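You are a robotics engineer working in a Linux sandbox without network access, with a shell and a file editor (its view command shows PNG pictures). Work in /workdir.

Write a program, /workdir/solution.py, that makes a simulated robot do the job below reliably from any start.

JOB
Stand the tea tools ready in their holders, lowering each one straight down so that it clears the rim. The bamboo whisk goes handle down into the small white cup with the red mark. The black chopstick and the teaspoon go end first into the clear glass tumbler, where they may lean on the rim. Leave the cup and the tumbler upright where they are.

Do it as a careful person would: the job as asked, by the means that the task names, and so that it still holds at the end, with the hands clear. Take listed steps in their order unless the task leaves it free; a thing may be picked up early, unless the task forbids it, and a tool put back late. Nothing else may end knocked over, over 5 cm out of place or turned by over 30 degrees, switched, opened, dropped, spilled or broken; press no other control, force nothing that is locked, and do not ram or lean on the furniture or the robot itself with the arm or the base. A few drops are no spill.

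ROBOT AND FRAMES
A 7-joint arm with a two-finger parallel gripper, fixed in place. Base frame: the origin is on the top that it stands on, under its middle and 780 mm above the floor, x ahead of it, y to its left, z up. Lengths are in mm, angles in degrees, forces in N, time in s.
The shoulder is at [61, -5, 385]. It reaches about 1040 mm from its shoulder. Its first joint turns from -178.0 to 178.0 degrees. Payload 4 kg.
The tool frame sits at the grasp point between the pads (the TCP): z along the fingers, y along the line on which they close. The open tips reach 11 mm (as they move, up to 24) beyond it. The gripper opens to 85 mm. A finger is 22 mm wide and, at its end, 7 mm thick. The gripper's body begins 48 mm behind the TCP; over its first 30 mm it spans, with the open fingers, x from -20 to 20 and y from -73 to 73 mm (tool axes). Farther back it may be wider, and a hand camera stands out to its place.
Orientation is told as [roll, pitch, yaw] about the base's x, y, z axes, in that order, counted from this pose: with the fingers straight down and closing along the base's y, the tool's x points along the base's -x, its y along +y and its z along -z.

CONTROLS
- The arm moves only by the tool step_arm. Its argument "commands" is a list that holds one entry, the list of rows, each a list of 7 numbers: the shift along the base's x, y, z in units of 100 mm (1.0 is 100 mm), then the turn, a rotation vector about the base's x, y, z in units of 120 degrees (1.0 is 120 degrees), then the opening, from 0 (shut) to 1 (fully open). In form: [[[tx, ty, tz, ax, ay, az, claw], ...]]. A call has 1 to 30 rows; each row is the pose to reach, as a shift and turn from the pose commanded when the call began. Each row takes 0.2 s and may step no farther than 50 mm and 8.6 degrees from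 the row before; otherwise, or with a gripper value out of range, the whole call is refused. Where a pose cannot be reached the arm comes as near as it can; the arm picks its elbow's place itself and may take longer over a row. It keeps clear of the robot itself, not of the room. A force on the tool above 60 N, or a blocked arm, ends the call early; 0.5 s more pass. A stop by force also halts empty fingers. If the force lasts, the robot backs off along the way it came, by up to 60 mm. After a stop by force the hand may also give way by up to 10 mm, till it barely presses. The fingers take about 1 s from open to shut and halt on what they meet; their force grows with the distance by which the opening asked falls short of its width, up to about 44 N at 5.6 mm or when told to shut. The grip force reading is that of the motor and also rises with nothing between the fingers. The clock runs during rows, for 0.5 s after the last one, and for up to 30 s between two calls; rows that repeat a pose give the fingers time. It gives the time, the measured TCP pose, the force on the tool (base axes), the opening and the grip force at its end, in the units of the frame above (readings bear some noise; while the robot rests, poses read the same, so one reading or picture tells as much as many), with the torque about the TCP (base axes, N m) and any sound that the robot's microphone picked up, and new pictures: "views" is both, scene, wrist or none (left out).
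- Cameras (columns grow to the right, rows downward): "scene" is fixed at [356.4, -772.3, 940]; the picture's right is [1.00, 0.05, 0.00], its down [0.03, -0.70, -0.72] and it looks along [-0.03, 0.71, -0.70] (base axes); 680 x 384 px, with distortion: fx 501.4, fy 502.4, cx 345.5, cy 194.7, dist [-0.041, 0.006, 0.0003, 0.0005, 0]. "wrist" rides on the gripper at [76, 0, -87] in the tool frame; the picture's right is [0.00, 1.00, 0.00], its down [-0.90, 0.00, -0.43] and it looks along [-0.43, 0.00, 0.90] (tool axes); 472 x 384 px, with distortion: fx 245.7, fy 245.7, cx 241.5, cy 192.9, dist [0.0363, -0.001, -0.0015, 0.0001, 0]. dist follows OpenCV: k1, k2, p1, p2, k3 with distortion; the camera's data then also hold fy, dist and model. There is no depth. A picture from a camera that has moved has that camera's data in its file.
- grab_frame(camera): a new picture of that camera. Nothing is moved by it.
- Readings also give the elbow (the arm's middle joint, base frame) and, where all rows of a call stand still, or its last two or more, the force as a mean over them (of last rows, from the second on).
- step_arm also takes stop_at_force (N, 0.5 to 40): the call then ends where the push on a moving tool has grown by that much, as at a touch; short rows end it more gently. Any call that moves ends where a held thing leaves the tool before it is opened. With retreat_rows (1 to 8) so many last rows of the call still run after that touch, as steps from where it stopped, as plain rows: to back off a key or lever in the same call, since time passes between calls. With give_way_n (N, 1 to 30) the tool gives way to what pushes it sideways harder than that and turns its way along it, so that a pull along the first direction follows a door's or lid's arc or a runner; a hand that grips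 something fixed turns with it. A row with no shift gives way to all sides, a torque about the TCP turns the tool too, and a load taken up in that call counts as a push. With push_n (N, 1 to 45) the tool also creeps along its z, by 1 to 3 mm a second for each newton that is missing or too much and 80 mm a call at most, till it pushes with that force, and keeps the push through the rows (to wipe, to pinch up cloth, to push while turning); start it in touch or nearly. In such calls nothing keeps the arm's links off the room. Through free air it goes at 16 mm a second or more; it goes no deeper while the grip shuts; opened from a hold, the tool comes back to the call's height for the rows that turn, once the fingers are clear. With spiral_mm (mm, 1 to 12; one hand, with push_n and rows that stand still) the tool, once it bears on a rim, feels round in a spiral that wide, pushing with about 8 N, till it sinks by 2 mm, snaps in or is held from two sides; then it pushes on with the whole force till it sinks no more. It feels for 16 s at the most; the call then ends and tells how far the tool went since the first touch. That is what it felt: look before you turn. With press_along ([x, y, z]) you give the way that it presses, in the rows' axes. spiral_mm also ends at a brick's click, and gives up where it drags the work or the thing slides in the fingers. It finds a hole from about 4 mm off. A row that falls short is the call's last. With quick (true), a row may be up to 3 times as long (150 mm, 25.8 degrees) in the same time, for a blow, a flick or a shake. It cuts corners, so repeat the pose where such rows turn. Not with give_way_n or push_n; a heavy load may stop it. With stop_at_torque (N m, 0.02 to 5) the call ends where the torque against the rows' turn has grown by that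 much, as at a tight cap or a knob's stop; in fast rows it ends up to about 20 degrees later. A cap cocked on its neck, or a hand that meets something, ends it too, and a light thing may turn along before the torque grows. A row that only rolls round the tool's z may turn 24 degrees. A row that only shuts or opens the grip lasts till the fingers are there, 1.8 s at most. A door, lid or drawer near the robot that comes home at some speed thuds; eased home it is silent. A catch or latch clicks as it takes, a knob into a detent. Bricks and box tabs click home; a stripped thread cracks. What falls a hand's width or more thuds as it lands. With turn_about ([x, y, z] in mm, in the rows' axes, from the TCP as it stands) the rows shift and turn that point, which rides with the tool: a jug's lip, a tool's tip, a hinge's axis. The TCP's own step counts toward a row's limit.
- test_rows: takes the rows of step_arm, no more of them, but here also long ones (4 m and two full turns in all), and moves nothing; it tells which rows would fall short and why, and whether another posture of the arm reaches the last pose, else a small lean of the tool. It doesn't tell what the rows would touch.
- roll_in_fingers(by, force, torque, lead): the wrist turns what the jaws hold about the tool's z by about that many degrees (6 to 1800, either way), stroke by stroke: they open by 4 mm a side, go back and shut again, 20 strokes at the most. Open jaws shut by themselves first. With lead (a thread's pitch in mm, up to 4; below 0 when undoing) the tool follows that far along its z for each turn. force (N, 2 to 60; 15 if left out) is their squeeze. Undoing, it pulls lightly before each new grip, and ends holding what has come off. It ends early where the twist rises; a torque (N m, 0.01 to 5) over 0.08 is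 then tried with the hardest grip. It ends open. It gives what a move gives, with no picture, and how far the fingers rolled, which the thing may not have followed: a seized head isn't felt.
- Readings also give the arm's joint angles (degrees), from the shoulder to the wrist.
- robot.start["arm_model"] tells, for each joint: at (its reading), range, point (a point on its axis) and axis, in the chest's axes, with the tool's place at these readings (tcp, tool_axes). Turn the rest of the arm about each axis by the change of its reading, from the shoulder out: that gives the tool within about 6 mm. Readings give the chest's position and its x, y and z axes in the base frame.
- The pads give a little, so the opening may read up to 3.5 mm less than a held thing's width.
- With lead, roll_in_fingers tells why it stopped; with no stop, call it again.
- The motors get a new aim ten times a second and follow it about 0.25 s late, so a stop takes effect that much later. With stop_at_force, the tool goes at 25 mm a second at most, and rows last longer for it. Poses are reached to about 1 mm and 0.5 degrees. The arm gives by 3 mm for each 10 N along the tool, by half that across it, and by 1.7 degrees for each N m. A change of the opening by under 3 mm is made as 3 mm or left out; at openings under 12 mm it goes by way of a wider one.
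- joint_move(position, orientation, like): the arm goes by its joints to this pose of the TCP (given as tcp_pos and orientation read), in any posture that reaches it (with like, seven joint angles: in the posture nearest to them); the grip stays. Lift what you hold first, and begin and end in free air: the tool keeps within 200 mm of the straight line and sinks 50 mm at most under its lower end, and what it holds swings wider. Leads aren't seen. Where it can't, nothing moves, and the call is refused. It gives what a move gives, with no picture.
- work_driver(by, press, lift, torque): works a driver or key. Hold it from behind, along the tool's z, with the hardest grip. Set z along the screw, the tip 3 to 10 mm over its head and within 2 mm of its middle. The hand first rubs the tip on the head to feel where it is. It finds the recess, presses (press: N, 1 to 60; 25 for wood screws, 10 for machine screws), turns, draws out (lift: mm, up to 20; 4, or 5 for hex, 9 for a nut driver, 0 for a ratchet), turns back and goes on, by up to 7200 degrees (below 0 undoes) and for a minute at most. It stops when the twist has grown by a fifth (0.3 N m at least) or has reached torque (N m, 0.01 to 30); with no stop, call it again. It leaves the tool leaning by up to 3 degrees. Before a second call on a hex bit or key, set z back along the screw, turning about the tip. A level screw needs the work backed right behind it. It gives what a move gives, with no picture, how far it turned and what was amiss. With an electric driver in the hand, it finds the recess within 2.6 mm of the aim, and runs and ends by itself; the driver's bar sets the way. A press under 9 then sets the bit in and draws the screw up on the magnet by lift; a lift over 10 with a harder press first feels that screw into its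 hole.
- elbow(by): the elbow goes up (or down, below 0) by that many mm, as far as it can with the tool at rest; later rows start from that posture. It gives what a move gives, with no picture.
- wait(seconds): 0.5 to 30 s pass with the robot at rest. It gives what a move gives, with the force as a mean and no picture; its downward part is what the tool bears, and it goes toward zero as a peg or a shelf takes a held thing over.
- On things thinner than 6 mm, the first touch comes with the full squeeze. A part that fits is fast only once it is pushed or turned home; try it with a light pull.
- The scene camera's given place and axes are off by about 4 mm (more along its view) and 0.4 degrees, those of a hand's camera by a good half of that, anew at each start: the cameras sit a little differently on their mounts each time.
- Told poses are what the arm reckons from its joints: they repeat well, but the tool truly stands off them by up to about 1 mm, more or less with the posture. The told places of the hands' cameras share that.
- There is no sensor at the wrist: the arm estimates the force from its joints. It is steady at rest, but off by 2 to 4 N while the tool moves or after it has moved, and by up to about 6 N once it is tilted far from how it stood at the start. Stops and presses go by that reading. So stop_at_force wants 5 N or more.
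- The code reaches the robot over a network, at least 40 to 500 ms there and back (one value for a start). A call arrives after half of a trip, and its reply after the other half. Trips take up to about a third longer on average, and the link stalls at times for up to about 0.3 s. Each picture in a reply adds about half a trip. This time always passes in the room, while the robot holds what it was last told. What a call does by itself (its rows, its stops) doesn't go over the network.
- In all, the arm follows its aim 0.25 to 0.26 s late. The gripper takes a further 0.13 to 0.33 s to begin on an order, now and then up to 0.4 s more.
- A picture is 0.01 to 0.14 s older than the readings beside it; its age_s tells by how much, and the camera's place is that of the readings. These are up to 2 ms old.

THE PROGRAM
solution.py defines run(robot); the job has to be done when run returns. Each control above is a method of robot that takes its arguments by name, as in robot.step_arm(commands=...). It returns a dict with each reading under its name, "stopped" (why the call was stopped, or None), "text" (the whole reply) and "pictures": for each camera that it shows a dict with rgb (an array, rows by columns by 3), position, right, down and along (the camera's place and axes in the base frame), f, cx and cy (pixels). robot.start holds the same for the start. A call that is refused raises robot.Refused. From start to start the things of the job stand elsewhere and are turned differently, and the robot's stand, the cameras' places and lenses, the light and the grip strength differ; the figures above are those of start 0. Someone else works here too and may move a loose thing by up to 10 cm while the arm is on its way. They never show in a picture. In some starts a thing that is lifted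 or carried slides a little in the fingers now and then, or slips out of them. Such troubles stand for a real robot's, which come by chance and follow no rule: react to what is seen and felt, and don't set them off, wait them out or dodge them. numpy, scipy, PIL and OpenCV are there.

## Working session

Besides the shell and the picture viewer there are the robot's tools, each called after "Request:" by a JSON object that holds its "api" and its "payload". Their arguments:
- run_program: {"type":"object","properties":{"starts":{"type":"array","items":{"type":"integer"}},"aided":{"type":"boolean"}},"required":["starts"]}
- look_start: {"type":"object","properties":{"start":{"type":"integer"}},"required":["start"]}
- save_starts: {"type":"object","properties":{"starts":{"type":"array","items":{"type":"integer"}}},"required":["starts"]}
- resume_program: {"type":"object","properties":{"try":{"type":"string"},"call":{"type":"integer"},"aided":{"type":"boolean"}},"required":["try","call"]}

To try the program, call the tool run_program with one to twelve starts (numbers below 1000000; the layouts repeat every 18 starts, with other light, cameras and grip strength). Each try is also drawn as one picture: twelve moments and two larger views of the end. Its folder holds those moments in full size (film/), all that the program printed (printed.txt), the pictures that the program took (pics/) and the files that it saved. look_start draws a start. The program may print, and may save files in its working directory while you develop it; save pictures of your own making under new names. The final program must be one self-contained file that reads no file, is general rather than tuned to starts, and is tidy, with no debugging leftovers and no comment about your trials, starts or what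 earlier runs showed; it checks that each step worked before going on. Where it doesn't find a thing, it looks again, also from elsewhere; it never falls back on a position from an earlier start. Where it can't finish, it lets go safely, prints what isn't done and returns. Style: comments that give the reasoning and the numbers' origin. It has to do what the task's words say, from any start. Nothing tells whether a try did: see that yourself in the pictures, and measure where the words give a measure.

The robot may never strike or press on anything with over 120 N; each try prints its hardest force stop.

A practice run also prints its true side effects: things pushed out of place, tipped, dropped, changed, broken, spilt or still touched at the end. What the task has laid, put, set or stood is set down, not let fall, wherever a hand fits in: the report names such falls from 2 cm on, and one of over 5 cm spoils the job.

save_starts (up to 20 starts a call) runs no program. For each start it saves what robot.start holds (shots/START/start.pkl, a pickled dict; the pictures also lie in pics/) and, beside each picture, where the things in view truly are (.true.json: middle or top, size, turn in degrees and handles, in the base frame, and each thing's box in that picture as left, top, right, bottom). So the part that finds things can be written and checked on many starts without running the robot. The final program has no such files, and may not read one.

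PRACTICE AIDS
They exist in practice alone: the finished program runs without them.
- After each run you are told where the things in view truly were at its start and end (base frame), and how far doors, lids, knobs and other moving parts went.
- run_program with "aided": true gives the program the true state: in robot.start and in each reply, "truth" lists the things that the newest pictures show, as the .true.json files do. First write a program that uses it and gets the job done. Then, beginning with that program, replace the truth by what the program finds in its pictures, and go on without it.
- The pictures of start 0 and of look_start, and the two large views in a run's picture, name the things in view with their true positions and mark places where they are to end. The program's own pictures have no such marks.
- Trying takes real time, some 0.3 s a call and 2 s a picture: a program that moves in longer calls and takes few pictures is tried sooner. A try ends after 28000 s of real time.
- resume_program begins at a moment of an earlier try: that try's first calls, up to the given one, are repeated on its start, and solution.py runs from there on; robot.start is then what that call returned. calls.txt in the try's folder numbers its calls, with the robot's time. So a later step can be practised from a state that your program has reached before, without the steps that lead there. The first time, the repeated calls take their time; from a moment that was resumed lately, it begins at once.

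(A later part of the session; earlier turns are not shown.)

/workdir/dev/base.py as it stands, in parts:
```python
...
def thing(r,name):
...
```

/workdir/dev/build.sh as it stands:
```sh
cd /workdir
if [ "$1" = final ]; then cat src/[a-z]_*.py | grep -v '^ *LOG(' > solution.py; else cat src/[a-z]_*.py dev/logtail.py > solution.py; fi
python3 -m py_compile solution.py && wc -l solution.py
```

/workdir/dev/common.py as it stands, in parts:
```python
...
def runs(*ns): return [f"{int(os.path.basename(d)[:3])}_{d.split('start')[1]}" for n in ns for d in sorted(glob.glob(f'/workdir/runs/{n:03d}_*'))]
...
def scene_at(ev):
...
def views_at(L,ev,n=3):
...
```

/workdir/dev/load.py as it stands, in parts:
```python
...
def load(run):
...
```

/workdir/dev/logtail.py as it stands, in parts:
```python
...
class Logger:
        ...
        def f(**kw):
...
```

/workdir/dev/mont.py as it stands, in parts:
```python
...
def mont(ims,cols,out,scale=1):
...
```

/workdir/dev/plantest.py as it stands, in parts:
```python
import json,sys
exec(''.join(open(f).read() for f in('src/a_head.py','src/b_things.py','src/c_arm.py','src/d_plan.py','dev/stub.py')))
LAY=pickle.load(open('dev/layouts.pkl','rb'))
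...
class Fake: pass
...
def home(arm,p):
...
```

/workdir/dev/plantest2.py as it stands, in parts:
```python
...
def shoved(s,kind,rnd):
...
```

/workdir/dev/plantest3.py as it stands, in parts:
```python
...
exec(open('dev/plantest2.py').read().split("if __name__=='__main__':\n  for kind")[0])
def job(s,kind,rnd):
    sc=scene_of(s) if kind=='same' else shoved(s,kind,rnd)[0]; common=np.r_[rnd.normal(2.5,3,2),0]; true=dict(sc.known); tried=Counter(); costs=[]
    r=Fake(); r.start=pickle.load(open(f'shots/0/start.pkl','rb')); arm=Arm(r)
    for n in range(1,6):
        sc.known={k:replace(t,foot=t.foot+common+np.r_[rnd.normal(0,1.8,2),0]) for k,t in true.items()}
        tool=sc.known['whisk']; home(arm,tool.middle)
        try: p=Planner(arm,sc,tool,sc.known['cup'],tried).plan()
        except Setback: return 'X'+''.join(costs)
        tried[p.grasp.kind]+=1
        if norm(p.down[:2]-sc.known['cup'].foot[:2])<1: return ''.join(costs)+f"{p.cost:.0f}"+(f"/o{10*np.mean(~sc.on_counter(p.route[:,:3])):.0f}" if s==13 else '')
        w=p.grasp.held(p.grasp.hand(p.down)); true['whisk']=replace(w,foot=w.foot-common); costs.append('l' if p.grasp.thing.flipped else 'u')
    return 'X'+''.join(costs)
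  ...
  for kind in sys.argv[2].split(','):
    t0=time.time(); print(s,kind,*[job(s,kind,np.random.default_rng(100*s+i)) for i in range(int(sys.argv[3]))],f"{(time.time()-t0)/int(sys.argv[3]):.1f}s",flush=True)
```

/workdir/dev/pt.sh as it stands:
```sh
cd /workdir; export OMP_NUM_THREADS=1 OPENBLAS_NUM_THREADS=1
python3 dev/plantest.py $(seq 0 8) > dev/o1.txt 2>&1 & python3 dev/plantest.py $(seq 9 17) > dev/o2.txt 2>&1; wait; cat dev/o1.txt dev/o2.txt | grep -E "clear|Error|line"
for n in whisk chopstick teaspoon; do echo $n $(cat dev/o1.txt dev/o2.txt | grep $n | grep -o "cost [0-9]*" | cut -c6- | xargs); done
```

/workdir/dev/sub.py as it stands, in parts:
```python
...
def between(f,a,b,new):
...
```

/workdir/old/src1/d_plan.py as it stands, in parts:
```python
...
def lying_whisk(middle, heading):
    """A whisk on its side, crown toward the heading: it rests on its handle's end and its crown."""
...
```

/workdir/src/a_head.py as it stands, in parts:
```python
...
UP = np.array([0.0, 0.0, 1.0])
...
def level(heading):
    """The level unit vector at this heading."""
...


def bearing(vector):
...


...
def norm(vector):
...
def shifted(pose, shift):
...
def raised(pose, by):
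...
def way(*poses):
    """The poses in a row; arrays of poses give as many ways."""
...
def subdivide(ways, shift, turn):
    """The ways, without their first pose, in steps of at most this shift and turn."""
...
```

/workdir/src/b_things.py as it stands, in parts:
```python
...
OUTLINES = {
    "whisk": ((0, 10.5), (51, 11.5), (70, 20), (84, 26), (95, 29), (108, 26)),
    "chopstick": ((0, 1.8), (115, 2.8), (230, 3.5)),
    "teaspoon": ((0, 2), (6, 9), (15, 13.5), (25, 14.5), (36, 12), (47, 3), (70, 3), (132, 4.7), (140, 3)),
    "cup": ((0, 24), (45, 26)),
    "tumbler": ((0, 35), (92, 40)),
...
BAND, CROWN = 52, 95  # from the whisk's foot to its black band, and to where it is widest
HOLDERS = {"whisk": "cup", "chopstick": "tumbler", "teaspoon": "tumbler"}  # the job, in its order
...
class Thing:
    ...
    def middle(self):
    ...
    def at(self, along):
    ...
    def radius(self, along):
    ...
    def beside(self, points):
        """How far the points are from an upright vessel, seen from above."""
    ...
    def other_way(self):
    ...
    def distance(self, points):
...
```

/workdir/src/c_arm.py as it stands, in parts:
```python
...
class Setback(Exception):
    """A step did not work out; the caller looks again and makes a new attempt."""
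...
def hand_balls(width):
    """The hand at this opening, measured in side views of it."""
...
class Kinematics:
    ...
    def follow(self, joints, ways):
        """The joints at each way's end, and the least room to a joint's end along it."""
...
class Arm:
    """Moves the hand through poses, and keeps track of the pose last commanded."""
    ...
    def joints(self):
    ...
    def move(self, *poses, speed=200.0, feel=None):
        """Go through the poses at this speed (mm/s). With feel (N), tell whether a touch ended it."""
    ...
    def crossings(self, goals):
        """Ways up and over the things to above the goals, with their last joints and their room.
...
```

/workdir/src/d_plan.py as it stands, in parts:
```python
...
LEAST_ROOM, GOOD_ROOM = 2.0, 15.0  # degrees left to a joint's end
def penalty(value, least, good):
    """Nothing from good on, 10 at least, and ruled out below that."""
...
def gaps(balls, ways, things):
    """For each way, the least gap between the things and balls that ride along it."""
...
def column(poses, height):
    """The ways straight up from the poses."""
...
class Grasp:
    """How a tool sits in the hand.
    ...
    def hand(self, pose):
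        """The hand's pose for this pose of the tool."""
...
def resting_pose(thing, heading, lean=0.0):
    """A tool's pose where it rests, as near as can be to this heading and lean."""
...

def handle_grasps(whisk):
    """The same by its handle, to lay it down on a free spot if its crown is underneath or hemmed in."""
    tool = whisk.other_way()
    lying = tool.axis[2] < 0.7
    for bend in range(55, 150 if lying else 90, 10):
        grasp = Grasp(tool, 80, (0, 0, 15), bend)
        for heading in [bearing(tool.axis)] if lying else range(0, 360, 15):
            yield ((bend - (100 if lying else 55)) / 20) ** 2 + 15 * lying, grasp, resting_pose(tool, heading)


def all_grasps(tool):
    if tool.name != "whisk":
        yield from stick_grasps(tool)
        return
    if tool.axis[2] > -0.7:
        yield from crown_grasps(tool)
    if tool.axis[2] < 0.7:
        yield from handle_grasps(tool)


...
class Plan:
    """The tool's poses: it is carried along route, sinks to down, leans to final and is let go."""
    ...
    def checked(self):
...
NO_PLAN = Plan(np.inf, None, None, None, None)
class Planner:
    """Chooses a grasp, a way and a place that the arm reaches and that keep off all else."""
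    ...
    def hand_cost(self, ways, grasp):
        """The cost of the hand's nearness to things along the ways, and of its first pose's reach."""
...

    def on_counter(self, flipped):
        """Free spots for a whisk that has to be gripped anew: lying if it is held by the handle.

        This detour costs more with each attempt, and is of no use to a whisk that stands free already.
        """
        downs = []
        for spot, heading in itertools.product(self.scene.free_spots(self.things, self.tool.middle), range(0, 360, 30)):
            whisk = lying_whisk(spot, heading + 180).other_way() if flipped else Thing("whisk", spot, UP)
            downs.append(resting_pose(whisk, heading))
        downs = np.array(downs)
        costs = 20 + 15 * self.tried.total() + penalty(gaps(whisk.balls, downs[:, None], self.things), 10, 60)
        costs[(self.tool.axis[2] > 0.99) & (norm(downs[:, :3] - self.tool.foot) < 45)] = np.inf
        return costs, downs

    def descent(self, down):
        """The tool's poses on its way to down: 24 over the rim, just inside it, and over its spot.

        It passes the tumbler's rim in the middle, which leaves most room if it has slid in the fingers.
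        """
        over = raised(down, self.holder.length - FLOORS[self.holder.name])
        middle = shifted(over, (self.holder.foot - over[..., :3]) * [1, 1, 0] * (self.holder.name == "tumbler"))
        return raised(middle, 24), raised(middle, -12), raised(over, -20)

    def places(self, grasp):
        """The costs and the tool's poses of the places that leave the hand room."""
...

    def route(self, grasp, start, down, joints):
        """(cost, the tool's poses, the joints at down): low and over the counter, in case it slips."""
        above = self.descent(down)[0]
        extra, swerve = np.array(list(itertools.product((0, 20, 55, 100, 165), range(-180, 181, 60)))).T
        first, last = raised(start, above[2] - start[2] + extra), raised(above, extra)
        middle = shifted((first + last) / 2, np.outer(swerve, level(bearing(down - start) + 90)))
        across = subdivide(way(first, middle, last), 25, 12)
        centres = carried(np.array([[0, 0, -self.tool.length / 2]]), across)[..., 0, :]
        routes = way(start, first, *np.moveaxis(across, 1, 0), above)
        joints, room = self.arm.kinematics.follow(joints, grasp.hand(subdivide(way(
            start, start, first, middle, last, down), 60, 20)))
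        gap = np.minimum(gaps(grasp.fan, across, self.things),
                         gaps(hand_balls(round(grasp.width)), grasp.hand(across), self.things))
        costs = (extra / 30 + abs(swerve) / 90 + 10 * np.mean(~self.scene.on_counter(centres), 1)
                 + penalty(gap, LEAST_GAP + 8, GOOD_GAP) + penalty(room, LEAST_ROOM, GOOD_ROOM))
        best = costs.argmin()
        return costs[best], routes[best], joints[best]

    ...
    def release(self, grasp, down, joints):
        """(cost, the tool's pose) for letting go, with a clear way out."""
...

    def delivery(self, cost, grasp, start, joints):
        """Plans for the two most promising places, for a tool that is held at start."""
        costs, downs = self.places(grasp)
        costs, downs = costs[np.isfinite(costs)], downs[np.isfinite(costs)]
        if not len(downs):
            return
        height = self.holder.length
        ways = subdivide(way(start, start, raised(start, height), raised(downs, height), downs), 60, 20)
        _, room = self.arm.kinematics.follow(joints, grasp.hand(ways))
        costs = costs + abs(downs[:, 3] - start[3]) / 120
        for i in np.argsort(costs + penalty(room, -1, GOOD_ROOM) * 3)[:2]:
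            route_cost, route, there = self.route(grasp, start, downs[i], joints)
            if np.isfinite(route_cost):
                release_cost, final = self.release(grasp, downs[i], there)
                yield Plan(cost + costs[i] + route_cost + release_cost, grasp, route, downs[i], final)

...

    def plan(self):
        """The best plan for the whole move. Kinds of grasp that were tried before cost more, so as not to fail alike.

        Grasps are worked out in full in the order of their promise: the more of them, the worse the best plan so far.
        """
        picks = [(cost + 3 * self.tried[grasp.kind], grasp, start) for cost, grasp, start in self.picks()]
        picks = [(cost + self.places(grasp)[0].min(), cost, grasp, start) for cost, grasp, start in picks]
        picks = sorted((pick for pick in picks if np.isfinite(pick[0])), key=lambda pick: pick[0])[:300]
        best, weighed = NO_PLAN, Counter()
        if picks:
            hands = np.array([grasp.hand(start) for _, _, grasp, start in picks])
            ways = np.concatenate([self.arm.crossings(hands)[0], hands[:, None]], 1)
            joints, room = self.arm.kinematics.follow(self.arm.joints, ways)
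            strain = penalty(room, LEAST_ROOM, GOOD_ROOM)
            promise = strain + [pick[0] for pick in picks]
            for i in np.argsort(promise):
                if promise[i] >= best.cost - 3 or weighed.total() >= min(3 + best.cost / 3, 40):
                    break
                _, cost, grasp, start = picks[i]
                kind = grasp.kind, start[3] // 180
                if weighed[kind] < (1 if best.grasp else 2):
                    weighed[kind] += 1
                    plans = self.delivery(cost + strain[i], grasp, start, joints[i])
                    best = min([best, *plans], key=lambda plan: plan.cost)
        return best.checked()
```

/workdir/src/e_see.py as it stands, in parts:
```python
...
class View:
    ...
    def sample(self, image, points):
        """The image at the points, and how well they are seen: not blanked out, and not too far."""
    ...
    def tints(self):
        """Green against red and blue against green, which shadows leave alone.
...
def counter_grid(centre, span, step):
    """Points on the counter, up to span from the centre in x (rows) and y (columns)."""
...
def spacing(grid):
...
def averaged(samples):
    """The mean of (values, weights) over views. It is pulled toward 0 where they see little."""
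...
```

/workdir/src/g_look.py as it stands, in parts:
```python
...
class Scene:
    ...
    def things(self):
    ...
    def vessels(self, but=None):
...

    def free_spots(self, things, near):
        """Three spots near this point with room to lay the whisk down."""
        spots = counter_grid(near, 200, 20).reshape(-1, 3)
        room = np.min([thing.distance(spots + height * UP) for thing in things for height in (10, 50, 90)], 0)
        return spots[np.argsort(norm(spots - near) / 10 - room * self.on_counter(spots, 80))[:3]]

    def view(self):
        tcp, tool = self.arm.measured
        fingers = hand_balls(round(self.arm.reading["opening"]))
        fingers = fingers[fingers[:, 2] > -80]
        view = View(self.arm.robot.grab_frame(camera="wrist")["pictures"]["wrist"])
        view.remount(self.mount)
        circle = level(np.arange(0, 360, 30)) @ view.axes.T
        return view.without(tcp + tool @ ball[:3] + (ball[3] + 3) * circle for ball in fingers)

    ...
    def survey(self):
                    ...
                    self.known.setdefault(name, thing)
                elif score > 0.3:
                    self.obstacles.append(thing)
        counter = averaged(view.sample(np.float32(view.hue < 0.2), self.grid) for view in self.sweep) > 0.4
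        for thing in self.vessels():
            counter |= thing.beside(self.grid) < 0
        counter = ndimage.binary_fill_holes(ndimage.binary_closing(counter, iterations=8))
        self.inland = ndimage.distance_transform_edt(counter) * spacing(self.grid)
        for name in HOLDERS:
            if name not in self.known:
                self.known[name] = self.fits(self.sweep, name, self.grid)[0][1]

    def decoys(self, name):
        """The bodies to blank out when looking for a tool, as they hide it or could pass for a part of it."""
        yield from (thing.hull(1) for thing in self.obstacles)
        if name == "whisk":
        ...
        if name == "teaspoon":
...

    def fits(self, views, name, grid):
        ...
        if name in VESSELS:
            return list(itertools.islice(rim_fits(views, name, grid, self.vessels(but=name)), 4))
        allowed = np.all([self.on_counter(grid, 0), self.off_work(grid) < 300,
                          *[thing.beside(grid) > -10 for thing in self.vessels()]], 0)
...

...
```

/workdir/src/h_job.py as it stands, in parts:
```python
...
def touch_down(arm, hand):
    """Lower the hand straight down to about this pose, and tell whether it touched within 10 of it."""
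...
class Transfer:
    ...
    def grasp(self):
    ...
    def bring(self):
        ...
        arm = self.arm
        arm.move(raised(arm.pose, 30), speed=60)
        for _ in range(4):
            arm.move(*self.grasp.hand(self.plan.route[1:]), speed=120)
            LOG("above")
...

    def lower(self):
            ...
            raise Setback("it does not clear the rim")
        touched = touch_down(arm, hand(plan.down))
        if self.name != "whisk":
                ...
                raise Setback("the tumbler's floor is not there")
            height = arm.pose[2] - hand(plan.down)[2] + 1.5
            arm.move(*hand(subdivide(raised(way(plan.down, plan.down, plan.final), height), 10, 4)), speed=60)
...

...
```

```bash
cd /workdir && export OMP_NUM_THREADS=1 OPENBLAS_NUM_THREADS=1 && python3 - <<'E'
s=open('dev/plantest3.py').read()
s=s.replace("        except Setback: return 'X'+''.join(costs)\n","""        except Setback: return 'X'+''.join(costs)+info(sc)
        if VERB: print('   ',info(sc),round(p.cost),p.grasp.thing.flipped,p.grasp.bend)
""").replace("def job(","""VERB=len(sys.argv)>4
def info(sc):
    w=sc.known['whisk']; a=np.linspace(0,w.length,30); near=sorted(((o.distance(w.at(a))-w.radius(a)).min().round(),o.name) for o in sc.things() if o is not w)[:2]
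    return f"({w.middle[0]:.0f},{w.middle[1]:.0f} h{bearing(w.axis):.0f} "+' '.join(f'{n}{d:.0f}' for d,n in near)+')'
def job(""").replace("for i in range(int(sys.argv[3]))]","for i in ([int(sys.argv[4])] if VERB else range(int(sys.argv[3])))]")
open('dev/plantest3.py','w').write(s)
E
for a in "[2] lying 1 2" "[7] lying 1 0" "[9] lying 1 1" "[9] inv 1 1" "[10] lying 1 1" "[10] inv 1 1" "[10] inv 1 2" "[0] inv 1 1"; do python3 dev/plantest3.py $a; done
grep -h "look whisk" runs/01[2-8]_*/notes.txt | awk '$8!="t0" && ($8=="t180"||$8=="t79")' | awk '{print $7,$8,$9}' | sort -u | tr '\n' ';'
```

```text
2 lying X(554,125 h161 cup stack5 tea bowl28) 0.2s
    (580,80 h34 tea bowl10 teaspoon34) 39 True 95
    (539,82 h60 cup stack36 cup46) 53 True 85
    (536,83 h60 cup stack38 cup46) 68 True 115
    (537,82 h60 cup stack37 cup46) 85 True 65
    (537,82 h60 cup stack38 cup46) 100 True 95
7 lying Xlllll 6.0s
9 lying X(574,83 h127 cup stack6 tea bowl26) 0.2s
9 inv X(574,83 h-180 teaspoon15 tea bowl29) 0.1s
    (535,105 h-6 cup stack10 tea bowl17) 74 True 95
10 lying Xl(553,86 h150 teaspoon11 tea bowl23) 0.9s
    (580,74 h-180 teaspoon8 tea bowl25) 28 True 65
    (779,177 h-60 tea bowl42 cup46) 65 True 65
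    (778,179 h-60 tea bowl42 cup44) 89 True 65
    (777,179 h-60 tea bowl40 cup44) 91 True 75
    (797,179 h-30 cup46 dish46) 101 True 85
10 inv Xlllll 1.3s
10 inv X(535,97 h-180 cup stack23 teaspoon36) 0.5s
    (510,13 h-180 teaspoon15 chopstick46) 23 True 65
    (549,90 h60 cup stack20 cup39) 50 False -80
0 inv l50 0.9s
398,65,21 t79 h-162>;398,65,21 t79 h-163>;437,47,54 t180 h-180>;474,43,54 t180 h-180>;474,44,54 t180 h-180>;475,43,54 t180 h-180>;492,119,54 t180 h-180>;495,63,21 t79 h148>;506,-8,54 t180 h-180>;507,-8,54 t180 h-180>;521,80,21 t79 h-66>;522,59,21 t79 h-60>;526,91,21 t79 h157>;534,17,21 t79 h-165>;534,17,21 t79 h-166>;535,17,21 t79 h-165>;566,98,21 t79 h168>;642,115,21 t79 h-85>;
```

```bash
cd /workdir && export OMP_NUM_THREADS=1 OPENBLAS_NUM_THREADS=1 && cat > dev/dbg.py <<'E'
import sys
A=sys.argv[1:]; sys.argv=['','[]']
exec(open('dev/plantest3.py').read())
s,kind,i=int(A[0]),A[1],int(A[2]); rnd=np.random.default_rng(100*s+i); sc,name=shoved(s,kind,rnd)
r=Fake(); r.start=pickle.load(open(f'shots/0/start.pkl','rb')); arm=Arm(r); tool=sc.known[name]; home(arm,tool.middle)
P=Planner(arm,sc,tool,sc.known[HOLDERS[name]],Counter()); print([(t.name[:5],*t.middle[:2].round().tolist()) for t in sc.things()])
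picks=sorted(P.picks(),key=lambda p:p[0]); print(len(picks))
for c,g,st in picks[:14]:
    h=g.hand(st)[None]; j,room=arm.kinematics.follow(arm.joints,np.concatenate([arm.crossings(h)[0],h[:,None]],1))
    print(round(c,1),g.thing.flipped,h[0].round(),'place',P.places(g)[0].min().round(),'room',room.round(),j[0].round(),[round(p.cost,1) for p in P.delivery(0,g,st,j[0])])
E
python3 dev/dbg.py 10 inv 2; python3 dev/dbg.py 9 inv 1
```

```text
[('whisk', 533.0, 98.0), ('cup', 667.0, 243.0), ('teasp', 529.0, -11.0), ('chops', 340.0, -9.0), ('tumbl', 393.0, -103.0), ('mixin', 578.0, -266.0), ('cup s', 574.0, 175.0), ('dish', 633.0, -33.0), ('dish', 698.0, -96.0), ('tea b', 685.0, 69.0), ('tea b', 787.0, -3.0)]
28
0.0 True [525.  90.  89.  45.  55.  -0.] place inf room [-1.] [-56.  84. -51. 129.   8. -27.  85.] []
0.1 True [527.  88.  89.  60.  55.  -0.] place inf room [22.] [-58.  83. -54. 118.  -4.  -1. 106.] []
0.2 True [530.  87.  89.  75.  55.  -0.] place inf room [28.] [-53.  79. -49. 105. -10.  23. 116.] []
0.3 True [524.  89.  86.  45.  65.  -0.] place 30.0 room [-1.] [-64.  96. -51. 127.  26. -25.  83.] [np.float64(46.6), np.float64(40.7)]
0.4 True [527.  87.  86.  60.  65.  -0.] place 30.0 room [-1.] [-66.  95. -58. 115.   6.   5. 106.] [np.float64(44.7), np.float64(inf)]
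0.4 True [530.  85.  86.  75.  65.  -0.] place 30.0 room [25.] [-59.  90. -55. 101.  -4.  29. 117.] [np.float64(44.5)]
0.6 True [523.  92.  89.  30.  55.  -0.] place inf room [-1.] [-37.  78. -36. 139.  17. -61.  56.] []
0.6 True [533.  86.  89.  90.  55.  -0.] place inf room [33.] [-46.  78. -45.  91.  -8.  43. 119.] []
0.7 True [533.  85.  86.  90.  65.  -0.] place 30.0 room [29.] [-50.  87. -50.  86.  -5.  50. 121.] [np.float64(44.4)]
0.8 True [522.  92.  86.  30.  65.  -0.] place 30.0 room [-2.] [-40.  87. -29. 138.  34. -71.  55.] []
1.3 True [521.  91.  84.  30.  75.  -0.] place 30.0 room [-1.] [-46.  97. -27. 133.  49. -73.  58.] []
2.7 True [519.  95.  84.  15.  75.  -0.] place 30.0 room [-1.] [   1.   94.   -4.  138.   16. -125.   17.] []
2.8 True [537.  87.  89. 105.  55.  -0.] place inf room [36.] [-38.  79. -43.  76.  -4.  62. 122.] []
3.5 True [519.  95.  81.  15.  85.  -0.] place 31.0 room [-1.] [   1.  102.   -3.  131.   21. -135.   19.] []
[('whisk', 565.0, 77.0), ('cup', 740.0, 213.0), ('teasp', 502.0, -14.0), ('tumbl', 405.0, -119.0), ('chops', 339.0, -28.0), ('mixin', 578.0, -266.0), ('cup s', 574.0, 175.0), ('dish', 633.0, -33.0), ('dish', 698.0, -96.0), ('tea b', 685.0, 69.0), ('tea b', 787.0, -3.0)]
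23
0.0 True [553.  74.  89.  15.  55.  -0.] place inf room [2.] [-11.  69. -15. 139.   8. -78.  22.] []
0.0 True [555.  71.  89.  30.  55.  -0.] place inf room [-1.] [-44.  78. -42. 133.  14. -50.  61.] []
0.1 True [557.  68.  89.  45.  55.  -0.] place inf room [18.] [-57.  84. -53. 123.   6. -19.  86.] []
0.1 True [559.  66.  89.  60.  55.  -0.] place inf room [28.] [-58.  82. -54. 111.  -4.   6. 104.] []
0.2 True [562.  65.  89.  75.  55.  -0.] place inf room [34.] [-52.  80. -50.  97.  -7.  29. 112.] []
0.3 True [552.  73.  86.  15.  65.  -0.] place inf room [-4.] [-12.  81. -13. 138.  17. -97.  25.] []
0.3 True [554.  70.  86.  30.  65.  -0.] place inf room [-1.] [-48.  87. -36. 132.  33. -57.  58.] []
0.3 True [565.  64.  89.  90.  55.  -0.] place inf room [38.] [-45.  79. -46.  83.  -5.  50. 117.] []
0.3 True [556.  67.  86.  45.  65.  -0.] place inf room [-1.] [-66.  96. -55. 121.  23. -16.  84.] []
0.4 True [559.  65.  86.  60.  65.  -0.] place inf room [-1.] [-65.  95. -59. 108.   5.  11. 105.] []
0.5 True [562.  64.  86.  75.  65.  -0.] place inf room [30.] [-58.  90. -55.  93.  -3.  35. 115.] []
0.6 True [565.  63.  86.  90.  65.  -0.] place inf room [35.] [-49.  88. -51.  77.  -4.  57. 119.] []
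1.0 True [551.  73.  84.  15.  75.  -0.] place 28.0 room [-7.] [ -11.   90.   -8.  135.   24. -113.   26.] []
1.0 True [553.  69.  84.  30.  75.  -0.] place 28.0 room [-1.] [-55.  97. -36. 128.  48. -58.  59.] [np.float64(42.8), np.float64(58.0)]
```

```bash
cd /workdir && export OMP_NUM_THREADS=1 OPENBLAS_NUM_THREADS=1 && python3 - <<'E'
import sys; sys.path.insert(0,'dev'); from sub import *
between('d_plan.py','def handle_grasps','def all_grasps','''def handle_grasps(whisk):
    """The same by its handle, to take it to a free spot if its crown is underneath or hemmed in."""
    tool = whisk.other_way()
    if tool.axis[2] > 0.7:
        poses, bends = [(0, resting_pose(tool, heading)) for heading in range(0, 360, 15)], range(-25, 90, 10)
    else:  # at a lean of 15, the lower finger just clears the counter
        poses = [(15 + (lean / 8) ** 2, resting_pose(tool, bearing(tool.axis), lean)) for lean in (0, -8, 8, -15, 15)]
        bends = range(55, 150, 10)
    for bend in bends:
        grasp = Grasp(tool, 80, (0, 0, 15), bend)
        for cost, pose in poses:
            yield cost + ((pose[4] + bend) / 30) ** 2, grasp, pose


''')
between('d_plan.py','    def on_counter(self, flipped)','    def descent','''    def on_counter(self, flipped):
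        """Free spots for a whisk that has to be gripped anew. This detour costs more with each attempt.

        Held by its handle, it is best laid down where the hand can then get at its crown. Failing
        that, it is stood on its crown again. Standing it where it stood before would be of no use.
        """
        spots = list(itertools.product(self.scene.free_spots(self.things, self.tool.middle), range(0, 360, 30)))
        downs = np.array([(*spot, heading, 0, 0) for spot, heading in spots])
        useless = (abs(self.tool.axis[2]) > 0.99) & (norm(downs[:, :2] - self.tool.foot[:2]) < 45)
        costs = np.where(useless, np.inf, 30.0 * flipped)
        if flipped:
            lying = [(lying_whisk(spot, heading + 180), heading) for spot, heading in spots]
            regrasp = Grasp(self.tool, CROWN, (0, 0, 5), -60)
            hands = regrasp.hand(np.array([resting_pose(whisk, heading) for whisk, heading in lying]))
            costs = np.r_[costs, 2 * self.hand_cost(column(hands, 180), regrasp)]
            downs = np.vstack([downs, [resting_pose(whisk.other_way(), heading) for whisk, heading in lying]])
        room = gaps(replace(self.tool, flipped=flipped).balls, downs[:, None], self.things)
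        return 20 + 15 * self.tried.total() + costs + penalty(room, 10, 60), downs

''')
between('g_look.py','    def free_spots','    def view(self)','''    def free_spots(self, things, near):
        """Four spots near this point, and apart from each other, with room to lay the whisk down."""
        spots = counter_grid(near, 260, 20).reshape(-1, 3)
        room = np.min([thing.distance(spots + height * UP) for thing in things for height in (10, 50, 90)], 0)
        merits = room * self.on_counter(spots, 80) - norm(spots - near) / 10
        for _ in range(4):
            best = spots[merits.argmax()]
            yield best
            merits[norm(spots - best) < 50] = -np.inf

''')
E
python3 - <<'E'
import sys; sys.path.insert(0,'/workdir/dev')
from looks import *
import pickle
# real counter map from a logged survey, in the cup stack's frame
L=load('18_118'); ev=[e for e in L[0]['events'] if e['args'][0]=='survey'][0]; rs,V=views_at(L,ev,20); sc=scene_at(ev)
counter = averaged(view.sample(np.float32(view.hue < 0.2), sc.grid) for view in V) > 0.4
for thing in sc.vessels(): counter |= thing.beside(sc.grid) < 0
counter = ndimage.binary_fill_holes(ndimage.binary_closing(counter, iterations=8))
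sc.inland = ndimage.distance_transform_edt(counter) * 2
pickle.dump((sc.grid[0,0],sc.inland),open('/workdir/dev/inland.pkl','wb'))
rgb=np.dstack([averaged(v.sample(v.rgb[...,c].copy(),sc.grid) for v in V) for c in(2,1,0)]).clip(0,255).astype(np.uint8)
rgb[(sc.inland>78)&(sc.inland<82)]=(0,255,0)
for p in sc.free_spots([t for t in sc.things() if t.name!='whisk'],np.array([535,97,54.])):
    print(p); cv2.circle(rgb,tuple(np.int32((p-sc.grid[0,0])[1::-1]/2)),10,(255,0,0),2)
cv2.imwrite('/workdir/dev/v.png',rgb[::-1,::-1])
E
```

```text
[495.  77.   0.]
[455.  17.   0.]
[315.  97.   0.]
[275.  57.   0.]
```

View /workdir/dev/v.png

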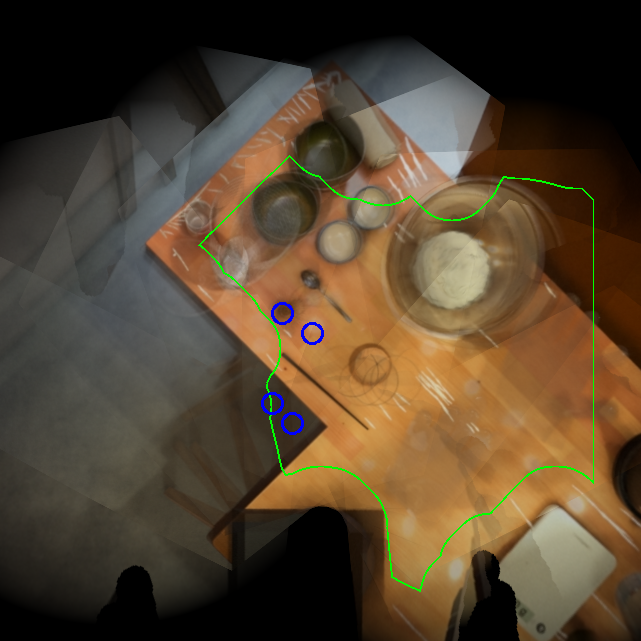

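```bash
cd /workdir/dev && export OMP_NUM_THREADS=1 OPENBLAS_NUM_THREADS=1 && cat > cm.py <<'E'
from looks import *
ims=[]
for run in runs(17,18):
    L=load(run); ev=[e for e in L[0]['events'] if e['args'][0]=='survey'][0]; rs,V=views_at(L,ev,20); sc=scene_at(ev); g=sc.grid[::3,::3]
    rgb=np.dstack([averaged(v.sample(v.rgb[...,c].copy(),g) for v in V) for c in(2,1,0)]).clip(0,255).astype(np.uint8)
    k=sc.obstacles[1].foot; R=Rotation.from_euler('z',bearing(k-sc.obstacles[0].foot)-90.5,degrees=True)
    out=[]
    for x,y in ((290,90),(450,10),(400,-250),(760,180)):
        p=counter_grid(k+R.apply([x-574,y-175,0]),20,5)
        out.append([round(float(np.median(averaged(v.sample(f(v),p) for v in V)/averaged(v.sample(v.hue*0+1,p) for v in V))),2) for f in(lambda v:v.rgb[...,0].copy(),lambda v:v.hue,lambda v:v.tints[1])])
    print(run,*out)
E
python3 cm.py
```

```text
17_104 [63.0, 0.28, 0.37] [217.19, 0.03, 0.07] [208.88, -0.0, -0.09] [209.73, -0.06, 0.15]
17_105 [89.75, 0.19, 0.24] [231.16, 0.05, 0.05] [247.62, 0.16, -0.08] [222.65, 0.02, 0.18]
17_106 [72.2, 0.3, 0.43] [244.45, 0.03, 0.04] [220.81, -0.01, -0.11] [223.26, -0.08, 0.15]
17_107 [56.94, 0.27, 0.43] [168.99, -0.02, 0.06] [200.11, 0.01, -0.06] [178.21, -0.02, 0.24]
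17_108 [66.72, 0.3, 0.42] [151.17, 0.01, 0.08] [165.62, -0.04, -0.12] [182.05, -0.07, 0.18]
17_109 [65.01, 0.19, 0.27] [184.09, -0.0, 0.05] [199.43, -0.0, -0.07] [176.09, -0.02, 0.19]
17_110 [76.38, 0.25, 0.38] [213.18, 0.01, 0.05] [221.51, 0.01, -0.07] [204.49, -0.04, 0.12]
17_111 [60.61, 0.32, 0.46] [128.6, 0.02, 0.09] [171.36, -0.04, -0.14] [196.52, -0.06, 0.17]
18_112 [65.0, 0.44, 0.56] [204.66, -0.06, 0.05] [225.96, 0.0, -0.08] [218.22, -0.06, 0.18]
18_113 [61.89, 0.24, 0.33] [219.54, 0.01, 0.06] [218.42, 0.02, -0.07] [169.81, -0.02, 0.21]
18_114 [42.78, 0.24, 0.36] [182.93, 0.0, 0.06] [200.78, 0.01, -0.06] [139.16, 0.08, 0.34]
18_115 [64.36, 0.3, 0.45] [214.71, 0.01, 0.11] [204.82, -0.02, -0.1] [229.02, -0.04, 0.16]
18_116 [82.22, 0.3, 0.43] [252.73, 0.06, 0.03] [239.14, 0.02, -0.09] [239.69, -0.02, 0.16]
18_117 [67.32, 0.27, 0.36] [236.77, 0.03, 0.04] [211.54, -0.0, -0.1] [185.94, -0.04, 0.19]
18_118 [60.95, 0.18, 0.27] [201.68, 0.02, 0.06] [212.24, 0.03, -0.07] [183.36, -0.02, 0.19]
18_119 [74.91, 0.24, 0.34] [218.57, 0.02, 0.06] [207.97, 0.0, -0.09] [148.19, 0.07, 0.3]
18_120 [54.39, 0.31, 0.41] [184.9, -0.02, 0.05] [195.24, -0.01, -0.09] [184.6, -0.07, 0.16]
18_121 [53.91, 0.24, 0.43] [211.46, -0.05, 0.12] [218.15, 0.01, 0.0] [194.22, 0.01, 0.28]
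```

```bash
cd /workdir && export OMP_NUM_THREADS=1 OPENBLAS_NUM_THREADS=1 && python3 - <<'E'
import sys; sys.path.insert(0,'dev'); from sub import *
between('g_look.py','        counter = averaged(','        for name in HOLDERS:\n            if name not','''        self.map_counter()
''')
sub('g_look.py','''    def decoys(self, name):''','''    def map_counter(self):
        """The counter is what has the hue of wood and is well lit; wood below it is at most 0.4 as bright."""
        light = averaged(view.sample(view.rgb[..., 0] * (view.hue < 0.2), self.grid) for view in self.sweep)
        counter = light > 0.4 * np.percentile(light, 95)
        for thing in self.vessels():
            counter |= thing.beside(self.grid) < 0
        counter = ndimage.binary_fill_holes(ndimage.binary_closing(counter, iterations=8))
        self.inland = ndimage.distance_transform_edt(counter) * spacing(self.grid)

    def decoys(self, name):''')
E
cd dev; cat > cm.py <<'E'
from looks import *
ims=[]
for run in runs(17,18):
    L=load(run); ev=[e for e in L[0]['events'] if e['args'][0]=='survey'][0]; rs,V=views_at(L,ev,20); sc=scene_at(ev); sc.sweep=V; sc.map_counter()
    rgb=np.dstack([averaged(v.sample(v.rgb[...,c].copy(),sc.grid) for v in V) for c in(2,1,0)]).clip(0,255).astype(np.uint8)
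    rgb[(sc.inland>0)&(sc.inland<8)]=(0,255,0)
    for p in sc.free_spots([t for t in sc.things() if t.name!='whisk'],sc.known['whisk'].middle):
        cv2.circle(rgb,tuple(np.int32((p-sc.grid[0,0])[1::-1]/2)),10,(255,0,0),4)
    ims.append(rgb[::-1,::-1][30:600,60:630].copy())
    if run=='18_118': pickle.dump((sc.grid[0,0],sc.inland),open('/workdir/dev/inland.pkl','wb'))
mont(ims,6,'v.png',.4)
E
python3 cm.py
```

```text
(no output)
```

View /workdir/dev/v.png

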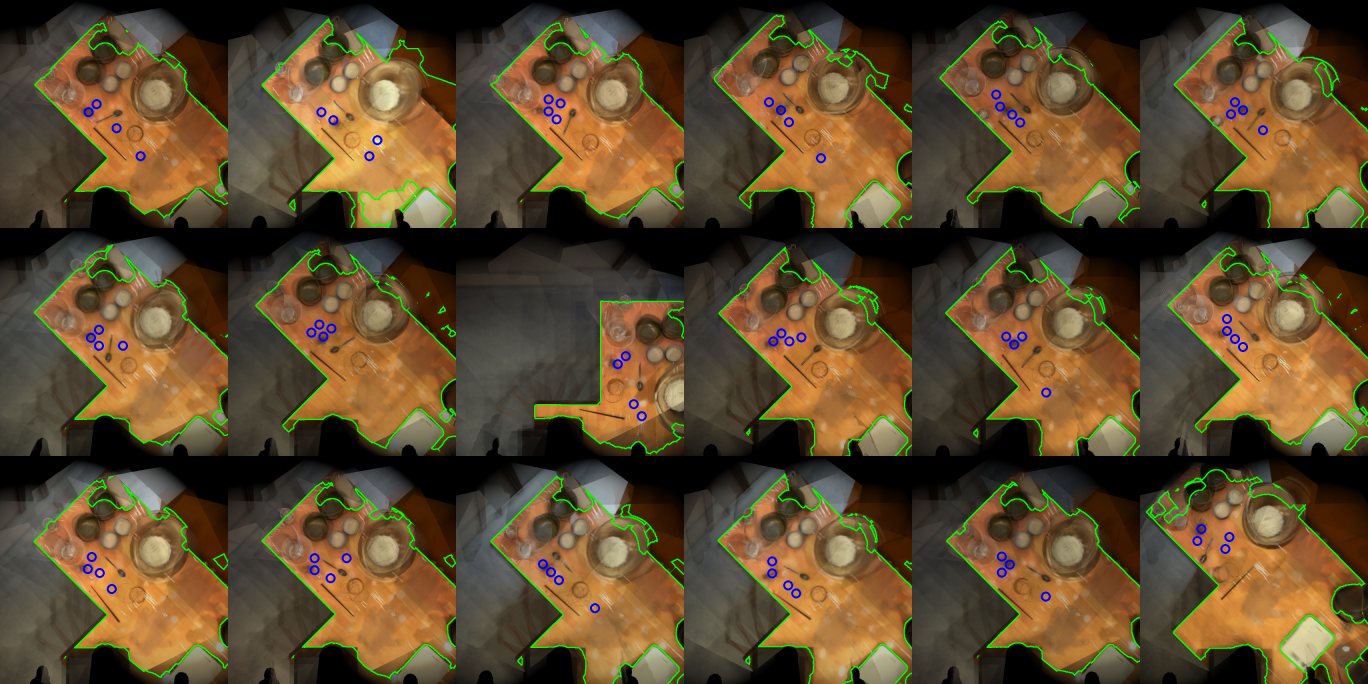

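```bash
cd /workdir && export OMP_NUM_THREADS=1 OPENBLAS_NUM_THREADS=1 && python3 - <<'E'
import sys; sys.path.insert(0,'dev'); from sub import *
sub('g_look.py','''        self.inland = ndimage.distance_transform_edt(counter) * spacing(self.grid)
''','''        inside, outside = map(ndimage.distance_transform_edt, (counter, ~counter))
        self.inland = (inside - outside) * spacing(self.grid)
''')
sub('g_look.py','self.on_counter(grid, 0)','self.on_counter(grid, -OUTLINES[name][-1][1])')
sub('d_plan.py','''        return 20 + 15 * self.tried.total() + costs + penalty(room, 10, 60), downs''','''        costs += penalty(room, 10, 60) + norm(downs[:, :3] - self.tool.middle) / 30
        return 18 + 15 * self.tried.total() + costs, downs''')
between('h_job.py','        touched = touch_down(arm, hand(plan.down))','            height = arm','''        # In the cup, the lightly held whisk may give way unfelt, and can do no worse than lean there.
        if not touch_down(arm, hand(plan.down)) and self.scene.known["cup"].beside(plan.down[:3]) > 0:
            raise Setback("there is nothing to set it on")
        if self.name != "whisk":
''')
s=open('dev/stub.py').read(); i=s.index('    def on_counter')
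g=open('src/g_look.py').read(); fs=g[g.index('    def free_spots'):g.index('    def view(self)')]
open('dev/stub.py','w').write(s[:i]+'''    def on_counter(s,p,margin=25):
        b=s.known['mixing bowl'].foot; k=s.known['cup stack'].foot; R=Rotation.from_euler('z',bearing(k-b)-90.5,degrees=True).as_matrix()
        q=(p-k)@R+[574,175,0]
        return ndimage.map_coordinates(INL[1],np.moveaxis((q-INL[0])[...,:2],-1,0)/2,order=0)>margin
'''+fs+'''INL=pickle.load(open('/workdir/dev/inland.pkl','rb'))
def counter_grid(centre, span, step):
    x, y = np.mgrid[-span:span + 1:step, -span:span + 1:step]
    return np.dstack([x + centre[0], y + centre[1], 0 * x])
''')
E
cat > dev/pt3.sh <<'E'
cd /workdir; export OMP_NUM_THREADS=1 OPENBLAS_NUM_THREADS=1
python3 dev/plantest3.py "range(0,9)" $1 $2 > dev/o1.txt 2>&1 &  python3 dev/plantest3.py "range(9,18)" $1 $2 > dev/o2.txt 2>&1; wait; cat dev/o1.txt dev/o2.txt | awk '{s=$1; $1=""; $NF=""; a[s]=a[s] $0 "|"} END{for(i=0;i<18;i++) print i,a[i]}'; grep -A12 Traceback dev/o[12].txt
E
time sh dev/pt3.sh lying,inv 4
```

```text
0  lying 13 9 8 7 | inv ll7 l5 l7 l6 |
1  lying 6 21 17 l7 | inv l8 l8 l6 l6 |
2  lying l9 8 15 30 | inv l9 l12 l10 l8 |
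3  lying 15 13 u6 14 | inv l11 l9 l8 l9 |
4  lying l11 12 14 10 | inv l10 l12 l9 l11 |
5  lying 7 13 7 l8 | inv l7 l8 l8 l8 |
6  lying 9 12 10 14 | inv l9 l8 l7 l8 |
7  lying l32 13 u7 15 | inv l14 l12 l15 l12 |
8  lying 23 12 33 12 | inv l9 l9 l8 l12 |
9  lying l9 l10 u4 9 | inv l10 l9 l8 l19 |
10  lying u5 l11 19 23 | inv l14 l13 l11 l12 |
11  lying 17 9 18 9 | inv l8 l8 l9 l7 |
12  lying 13 l9 l11 11 | inv l9 l13 l9 l12 |
13  lying u23/o0 l27/o4 u21/o0 u24/o0 | inv ll27/o0 ll33/o0 ll18/o0 l35/o0 |
14  lying 8 10 36 X(541,107 h-27 tea bowl14 cup stack19) | inv l9 ll22 l11 ll10 |
15  lying 12 28 8 11 | inv l8 l9 l11 l8 |
16  lying 12 11 9 X(542,125 h-63 cup stack11 tea bowl38) | inv l12 l9 l12 l13 |
17  lying 14 14 29 12 | inv ll13 l13 l9 l14 |
real	3m22.446s
user	5m53.660s
sys	0m2.128s
```

```bash
cd /workdir && export OMP_NUM_THREADS=1 OPENBLAS_NUM_THREADS=1 && python3 dev/dbg.py 16 lying 3 | cut -c1-260| head -9; python3 dev/dbg.py 14 lying 3 | cut -c1-260 | head -9
```

```text
[('whisk', 533.0, 120.0), ('cup', 640.0, 301.0), ('teasp', 451.0, -42.0), ('tumbl', 350.0, -151.0), ('chops', 339.0, -28.0), ('cup s', 574.0, 175.0), ('mixin', 578.0, -266.0), ('dish', 633.0, -33.0), ('dish', 698.0, -96.0), ('tea b', 685.0, 69.0), ('tea b', 78
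56
8.2 False [552.  82.  33. 118.  19.  -8.] place 0.0 room [47.] [-20.  64. -29.  93.  11.  32. 115.] []
10.2 False [552.  82.  33. 118.  29.  -8.] place 0.0 room [44.] [-26.  70. -34.  85.   7.  42. 124.] []
10.3 False [551.  82.  33. 109.  20.  -9.] place 0.0 room [45.] [-22.  63. -29.  98.   8.  24. 111.] []
11.5 False [552.  81.  33. 109.  30.  -9.] place 0.0 room [42.] [-30.  69. -35.  91.   4.  34. 121.] []
12.1 False [552.  82.  33. 127.  28.  -6.] place 0.0 room [44.] [-23.  71. -34.  80.  11.  50. 126.] []
12.8 False [552.  82.  33. 127.  18.  -6.] place 0.0 room [49.] [-18.  65. -29.  89.  15.  38. 119.] []
13.7 False [552.  82.  33. -62. -19.   8.] place 0.0 room [48.] [ -1.  59.   3.  94. -40.  38. -24.] []
[('whisk', 536.0, 107.0), ('cup', 672.0, 269.0), ('teasp', 474.0, -23.0), ('chops', 339.0, -28.0), ('cup s', 574.0, 175.0), ('tumbl', 390.0, -153.0), ('mixin', 578.0, -266.0), ('dish', 633.0, -33.0), ('dish', 698.0, -96.0), ('tea b', 685.0, 69.0), ('tea b', 78
3
26.1 True [505. 121.  28. 154. -36.  -8.] place 32.0 room [13.] [ 26.  62.  -8. 128. 136.  49. -16.] [np.float64(41.5)]
27.6 True [504. 120.  28. 156. -36. -14.] place 32.0 room [-1.] [ 22.  65.  -9. 133. 149.  57. -26.] [np.float64(45.2)]
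27.9 True [506. 119.  29. 156. -26. -14.] place 33.0 room [-1.] [  5.  61. -20. 130. 148.  45.  -9.] [np.float64(65.7)]
```

```bash
cd /workdir && export OMP_NUM_THREADS=1 OPENBLAS_NUM_THREADS=1 && python3 - <<'E'
import sys; sys.path.insert(0,'dev'); from sub import *
sub('d_plan.py','''    def route(self, grasp, start, down, joints):
''','''    def lift(self, grasp, start):
        """(cost, the tool's pose) once it is off the counter: drawn aside, if anything overhangs it."""
        out, toward = np.array([(0, 0), *itertools.product((25, 60), range(0, 360, 45))]).T
        lifted = shifted(raised(start, 30 - out / 4), out[:, None] * level(toward))
        ways = subdivide(way(start, lifted, raised(lifted, 170)), 12, 12)
        costs = (out / 15 + penalty(gaps(grasp.thing.balls, ways, self.things), -2, 12)
                 + penalty(gaps(hand_balls(round(grasp.width)), grasp.hand(ways), self.things), 1, 10))
        return costs.min(), lifted[costs.argmin()]

    def route(self, grasp, start, down, joints):
''')
sub('d_plan.py','(0, 20, 55, 100, 165)','(0, 20, 55, 100, 165, 200)')
between('d_plan.py','    def delivery(','    def plan(','''    def delivery(self, cost, grasp, lead, joints):
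        """Plans for the two most promising places, for a tool that first goes through the poses of lead."""
        costs, downs = self.places(grasp)
        costs, downs = cost + costs[np.isfinite(cost + costs)], downs[np.isfinite(cost + costs)]
        if not len(downs):
            return
        start, height = lead[-1], self.holder.length
        ways = subdivide(way(start, start, raised(start, height), raised(downs, height), downs), 60, 20)
        _, room = self.arm.kinematics.follow(joints, grasp.hand(ways))
        costs = costs + abs(downs[:, 3] - start[3]) / 120
        for i in np.argsort(costs + penalty(room, -1, GOOD_ROOM) * 3)[:2]:
            route_cost, route, there = self.route(grasp, start, downs[i], joints)
            if np.isfinite(route_cost):
                release_cost, final = self.release(grasp, downs[i], there)
                yield Plan(costs[i] + route_cost + release_cost, grasp, way(*lead, *route), downs[i], final)

    def onward(self, grasp):
        """The best plan for a tool that is in the hand already."""
        plans = self.delivery(0, grasp, [grasp.pose(self.arm.pose)], self.arm.joints)
        return min([NO_PLAN, *plans], key=lambda plan: plan.cost).checked()

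''')
sub('d_plan.py','routes = way(start, first,','routes = way(first,')
sub('d_plan.py','''                    plans = self.delivery(cost + strain[i], grasp, start, joints[i])
''','''                    lift_cost, lifted = self.lift(grasp, start)
                    plans = self.delivery(cost + strain[i] + lift_cost, grasp, [start, lifted], joints[i])
''')
sub('h_job.py','''        arm.move(raised(arm.pose, 30), speed=60)
        for _ in range(4):
''','''        arm.move(arm.pose + self.plan.route[1] - self.plan.route[0], speed=60)
        for _ in range(4):
''')
E
time sh dev/pt3.sh lying 8 | grep -E "X|Trace|Err|line"; python3 dev/plantest2.py chopstick 0 54 > dev/o1.txt & python3 dev/plantest2.py teaspoon 0 54; wait; cat dev/o1.txt
```

```text
28 teaspoon there is no clear way to take it to its place 0 0.45856142044067383
    [ 538. -102.    6.] 12 24.0 dish
32 teaspoon there is no clear way to take it to its place 5 0.5952005386352539
    [511. -90.   6.] 165 46.0 dish
40 teaspoon there is no clear way to take it to its place 0 0.43015217781066895
    [ 393. -428.    6.] 21 15.0 dish
48 teaspoon there is no clear way to take it to its place 0 0.39188194274902344
    [ 522. -165.    6.] -148 24.0 mixing bowl
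teaspoon fail 4 of 54 [17. 31.] 2.4s
41 chopstick there is no clear way to take it to its place 3 0.757439374923706
    [ 393. -129.    3.] 126 8.0 tumbler
chopstick fail 1 of 54 [ 6. 12.] 2.6s
real	3m15.920s
user	5m37.373s
sys	0m1.809s
```

```bash
cd /workdir && python3 - <<'E'
import sys; sys.path.insert(0,'dev'); from sub import *
sub('h_job.py','arm.move(arm.pose + self.plan.route[1] - self.plan.route[0], speed=60)','arm.move(self.grasp.hand(self.plan.route[1]), speed=60)')
import glob,re,numpy as np
n=0
for f in sorted(glob.glob('runs/*/notes.txt')):
    last={}; out=[]; n+=1
    for l in open(f):
        w=l.split()
        if w[2]=='grip': last={}
        if w[2]=='look' and float(w[4])>.14:
            p=np.array(w[6].split(','),float)
            if w[3] in last and np.linalg.norm(p-last[w[3]])>12: out.append(f"{w[3]} {last[w[3]][:2].astype(int)}->{p[:2].astype(int)} {w[7]} {w[8]}")
            last[w[3]]=p
    if out: print(f[5:-10],*out)
print(n)
E
```

```text
010_start54 whisk [482 148]->[487 162] t0 h144> chopstick [376   7]->[421  24] t90 h-136>
012_start49 teaspoon [582 178]->[635 148] t90 h160>
015_start37 whisk [506   8]->[534  17] t79 h-166>
015_start46 whisk [503  70]->[474  44] t180 h-180>
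016_start103 chopstick [421  34]->[471  -1] t90 h-45>
017_start104 whisk [501  79]->[492 119] t180 h-180>
017_start106 whisk [504  97]->[526  91] t79 h157>
017_start110 whisk [514  67]->[398  65] t79 h-163> whisk [824 112]->[837 116] t1 h104>
018_start113 whisk [475  94]->[437  47] t180 h-180>
018_start115 whisk [526 106]->[566  98] t79 h168>
46
```

```bash
cd /workdir && sh dev/pt.sh && sh dev/build.sh && awk 'length>120{print FILENAME":"FNR": "length}' src/*.py
```

```text
whisk 0 0 3 9 3 3 3 7 8 5 3 3 2 18 4 2 6 6
chopstick 3 2 4 3 4 3 3 3 5 3 3 5 4 5 2 3 4 3
teaspoon 11 12 10 15 9 34 18 12 9 12 13 10 10 16 7 9 13 12
1589 solution.py
```

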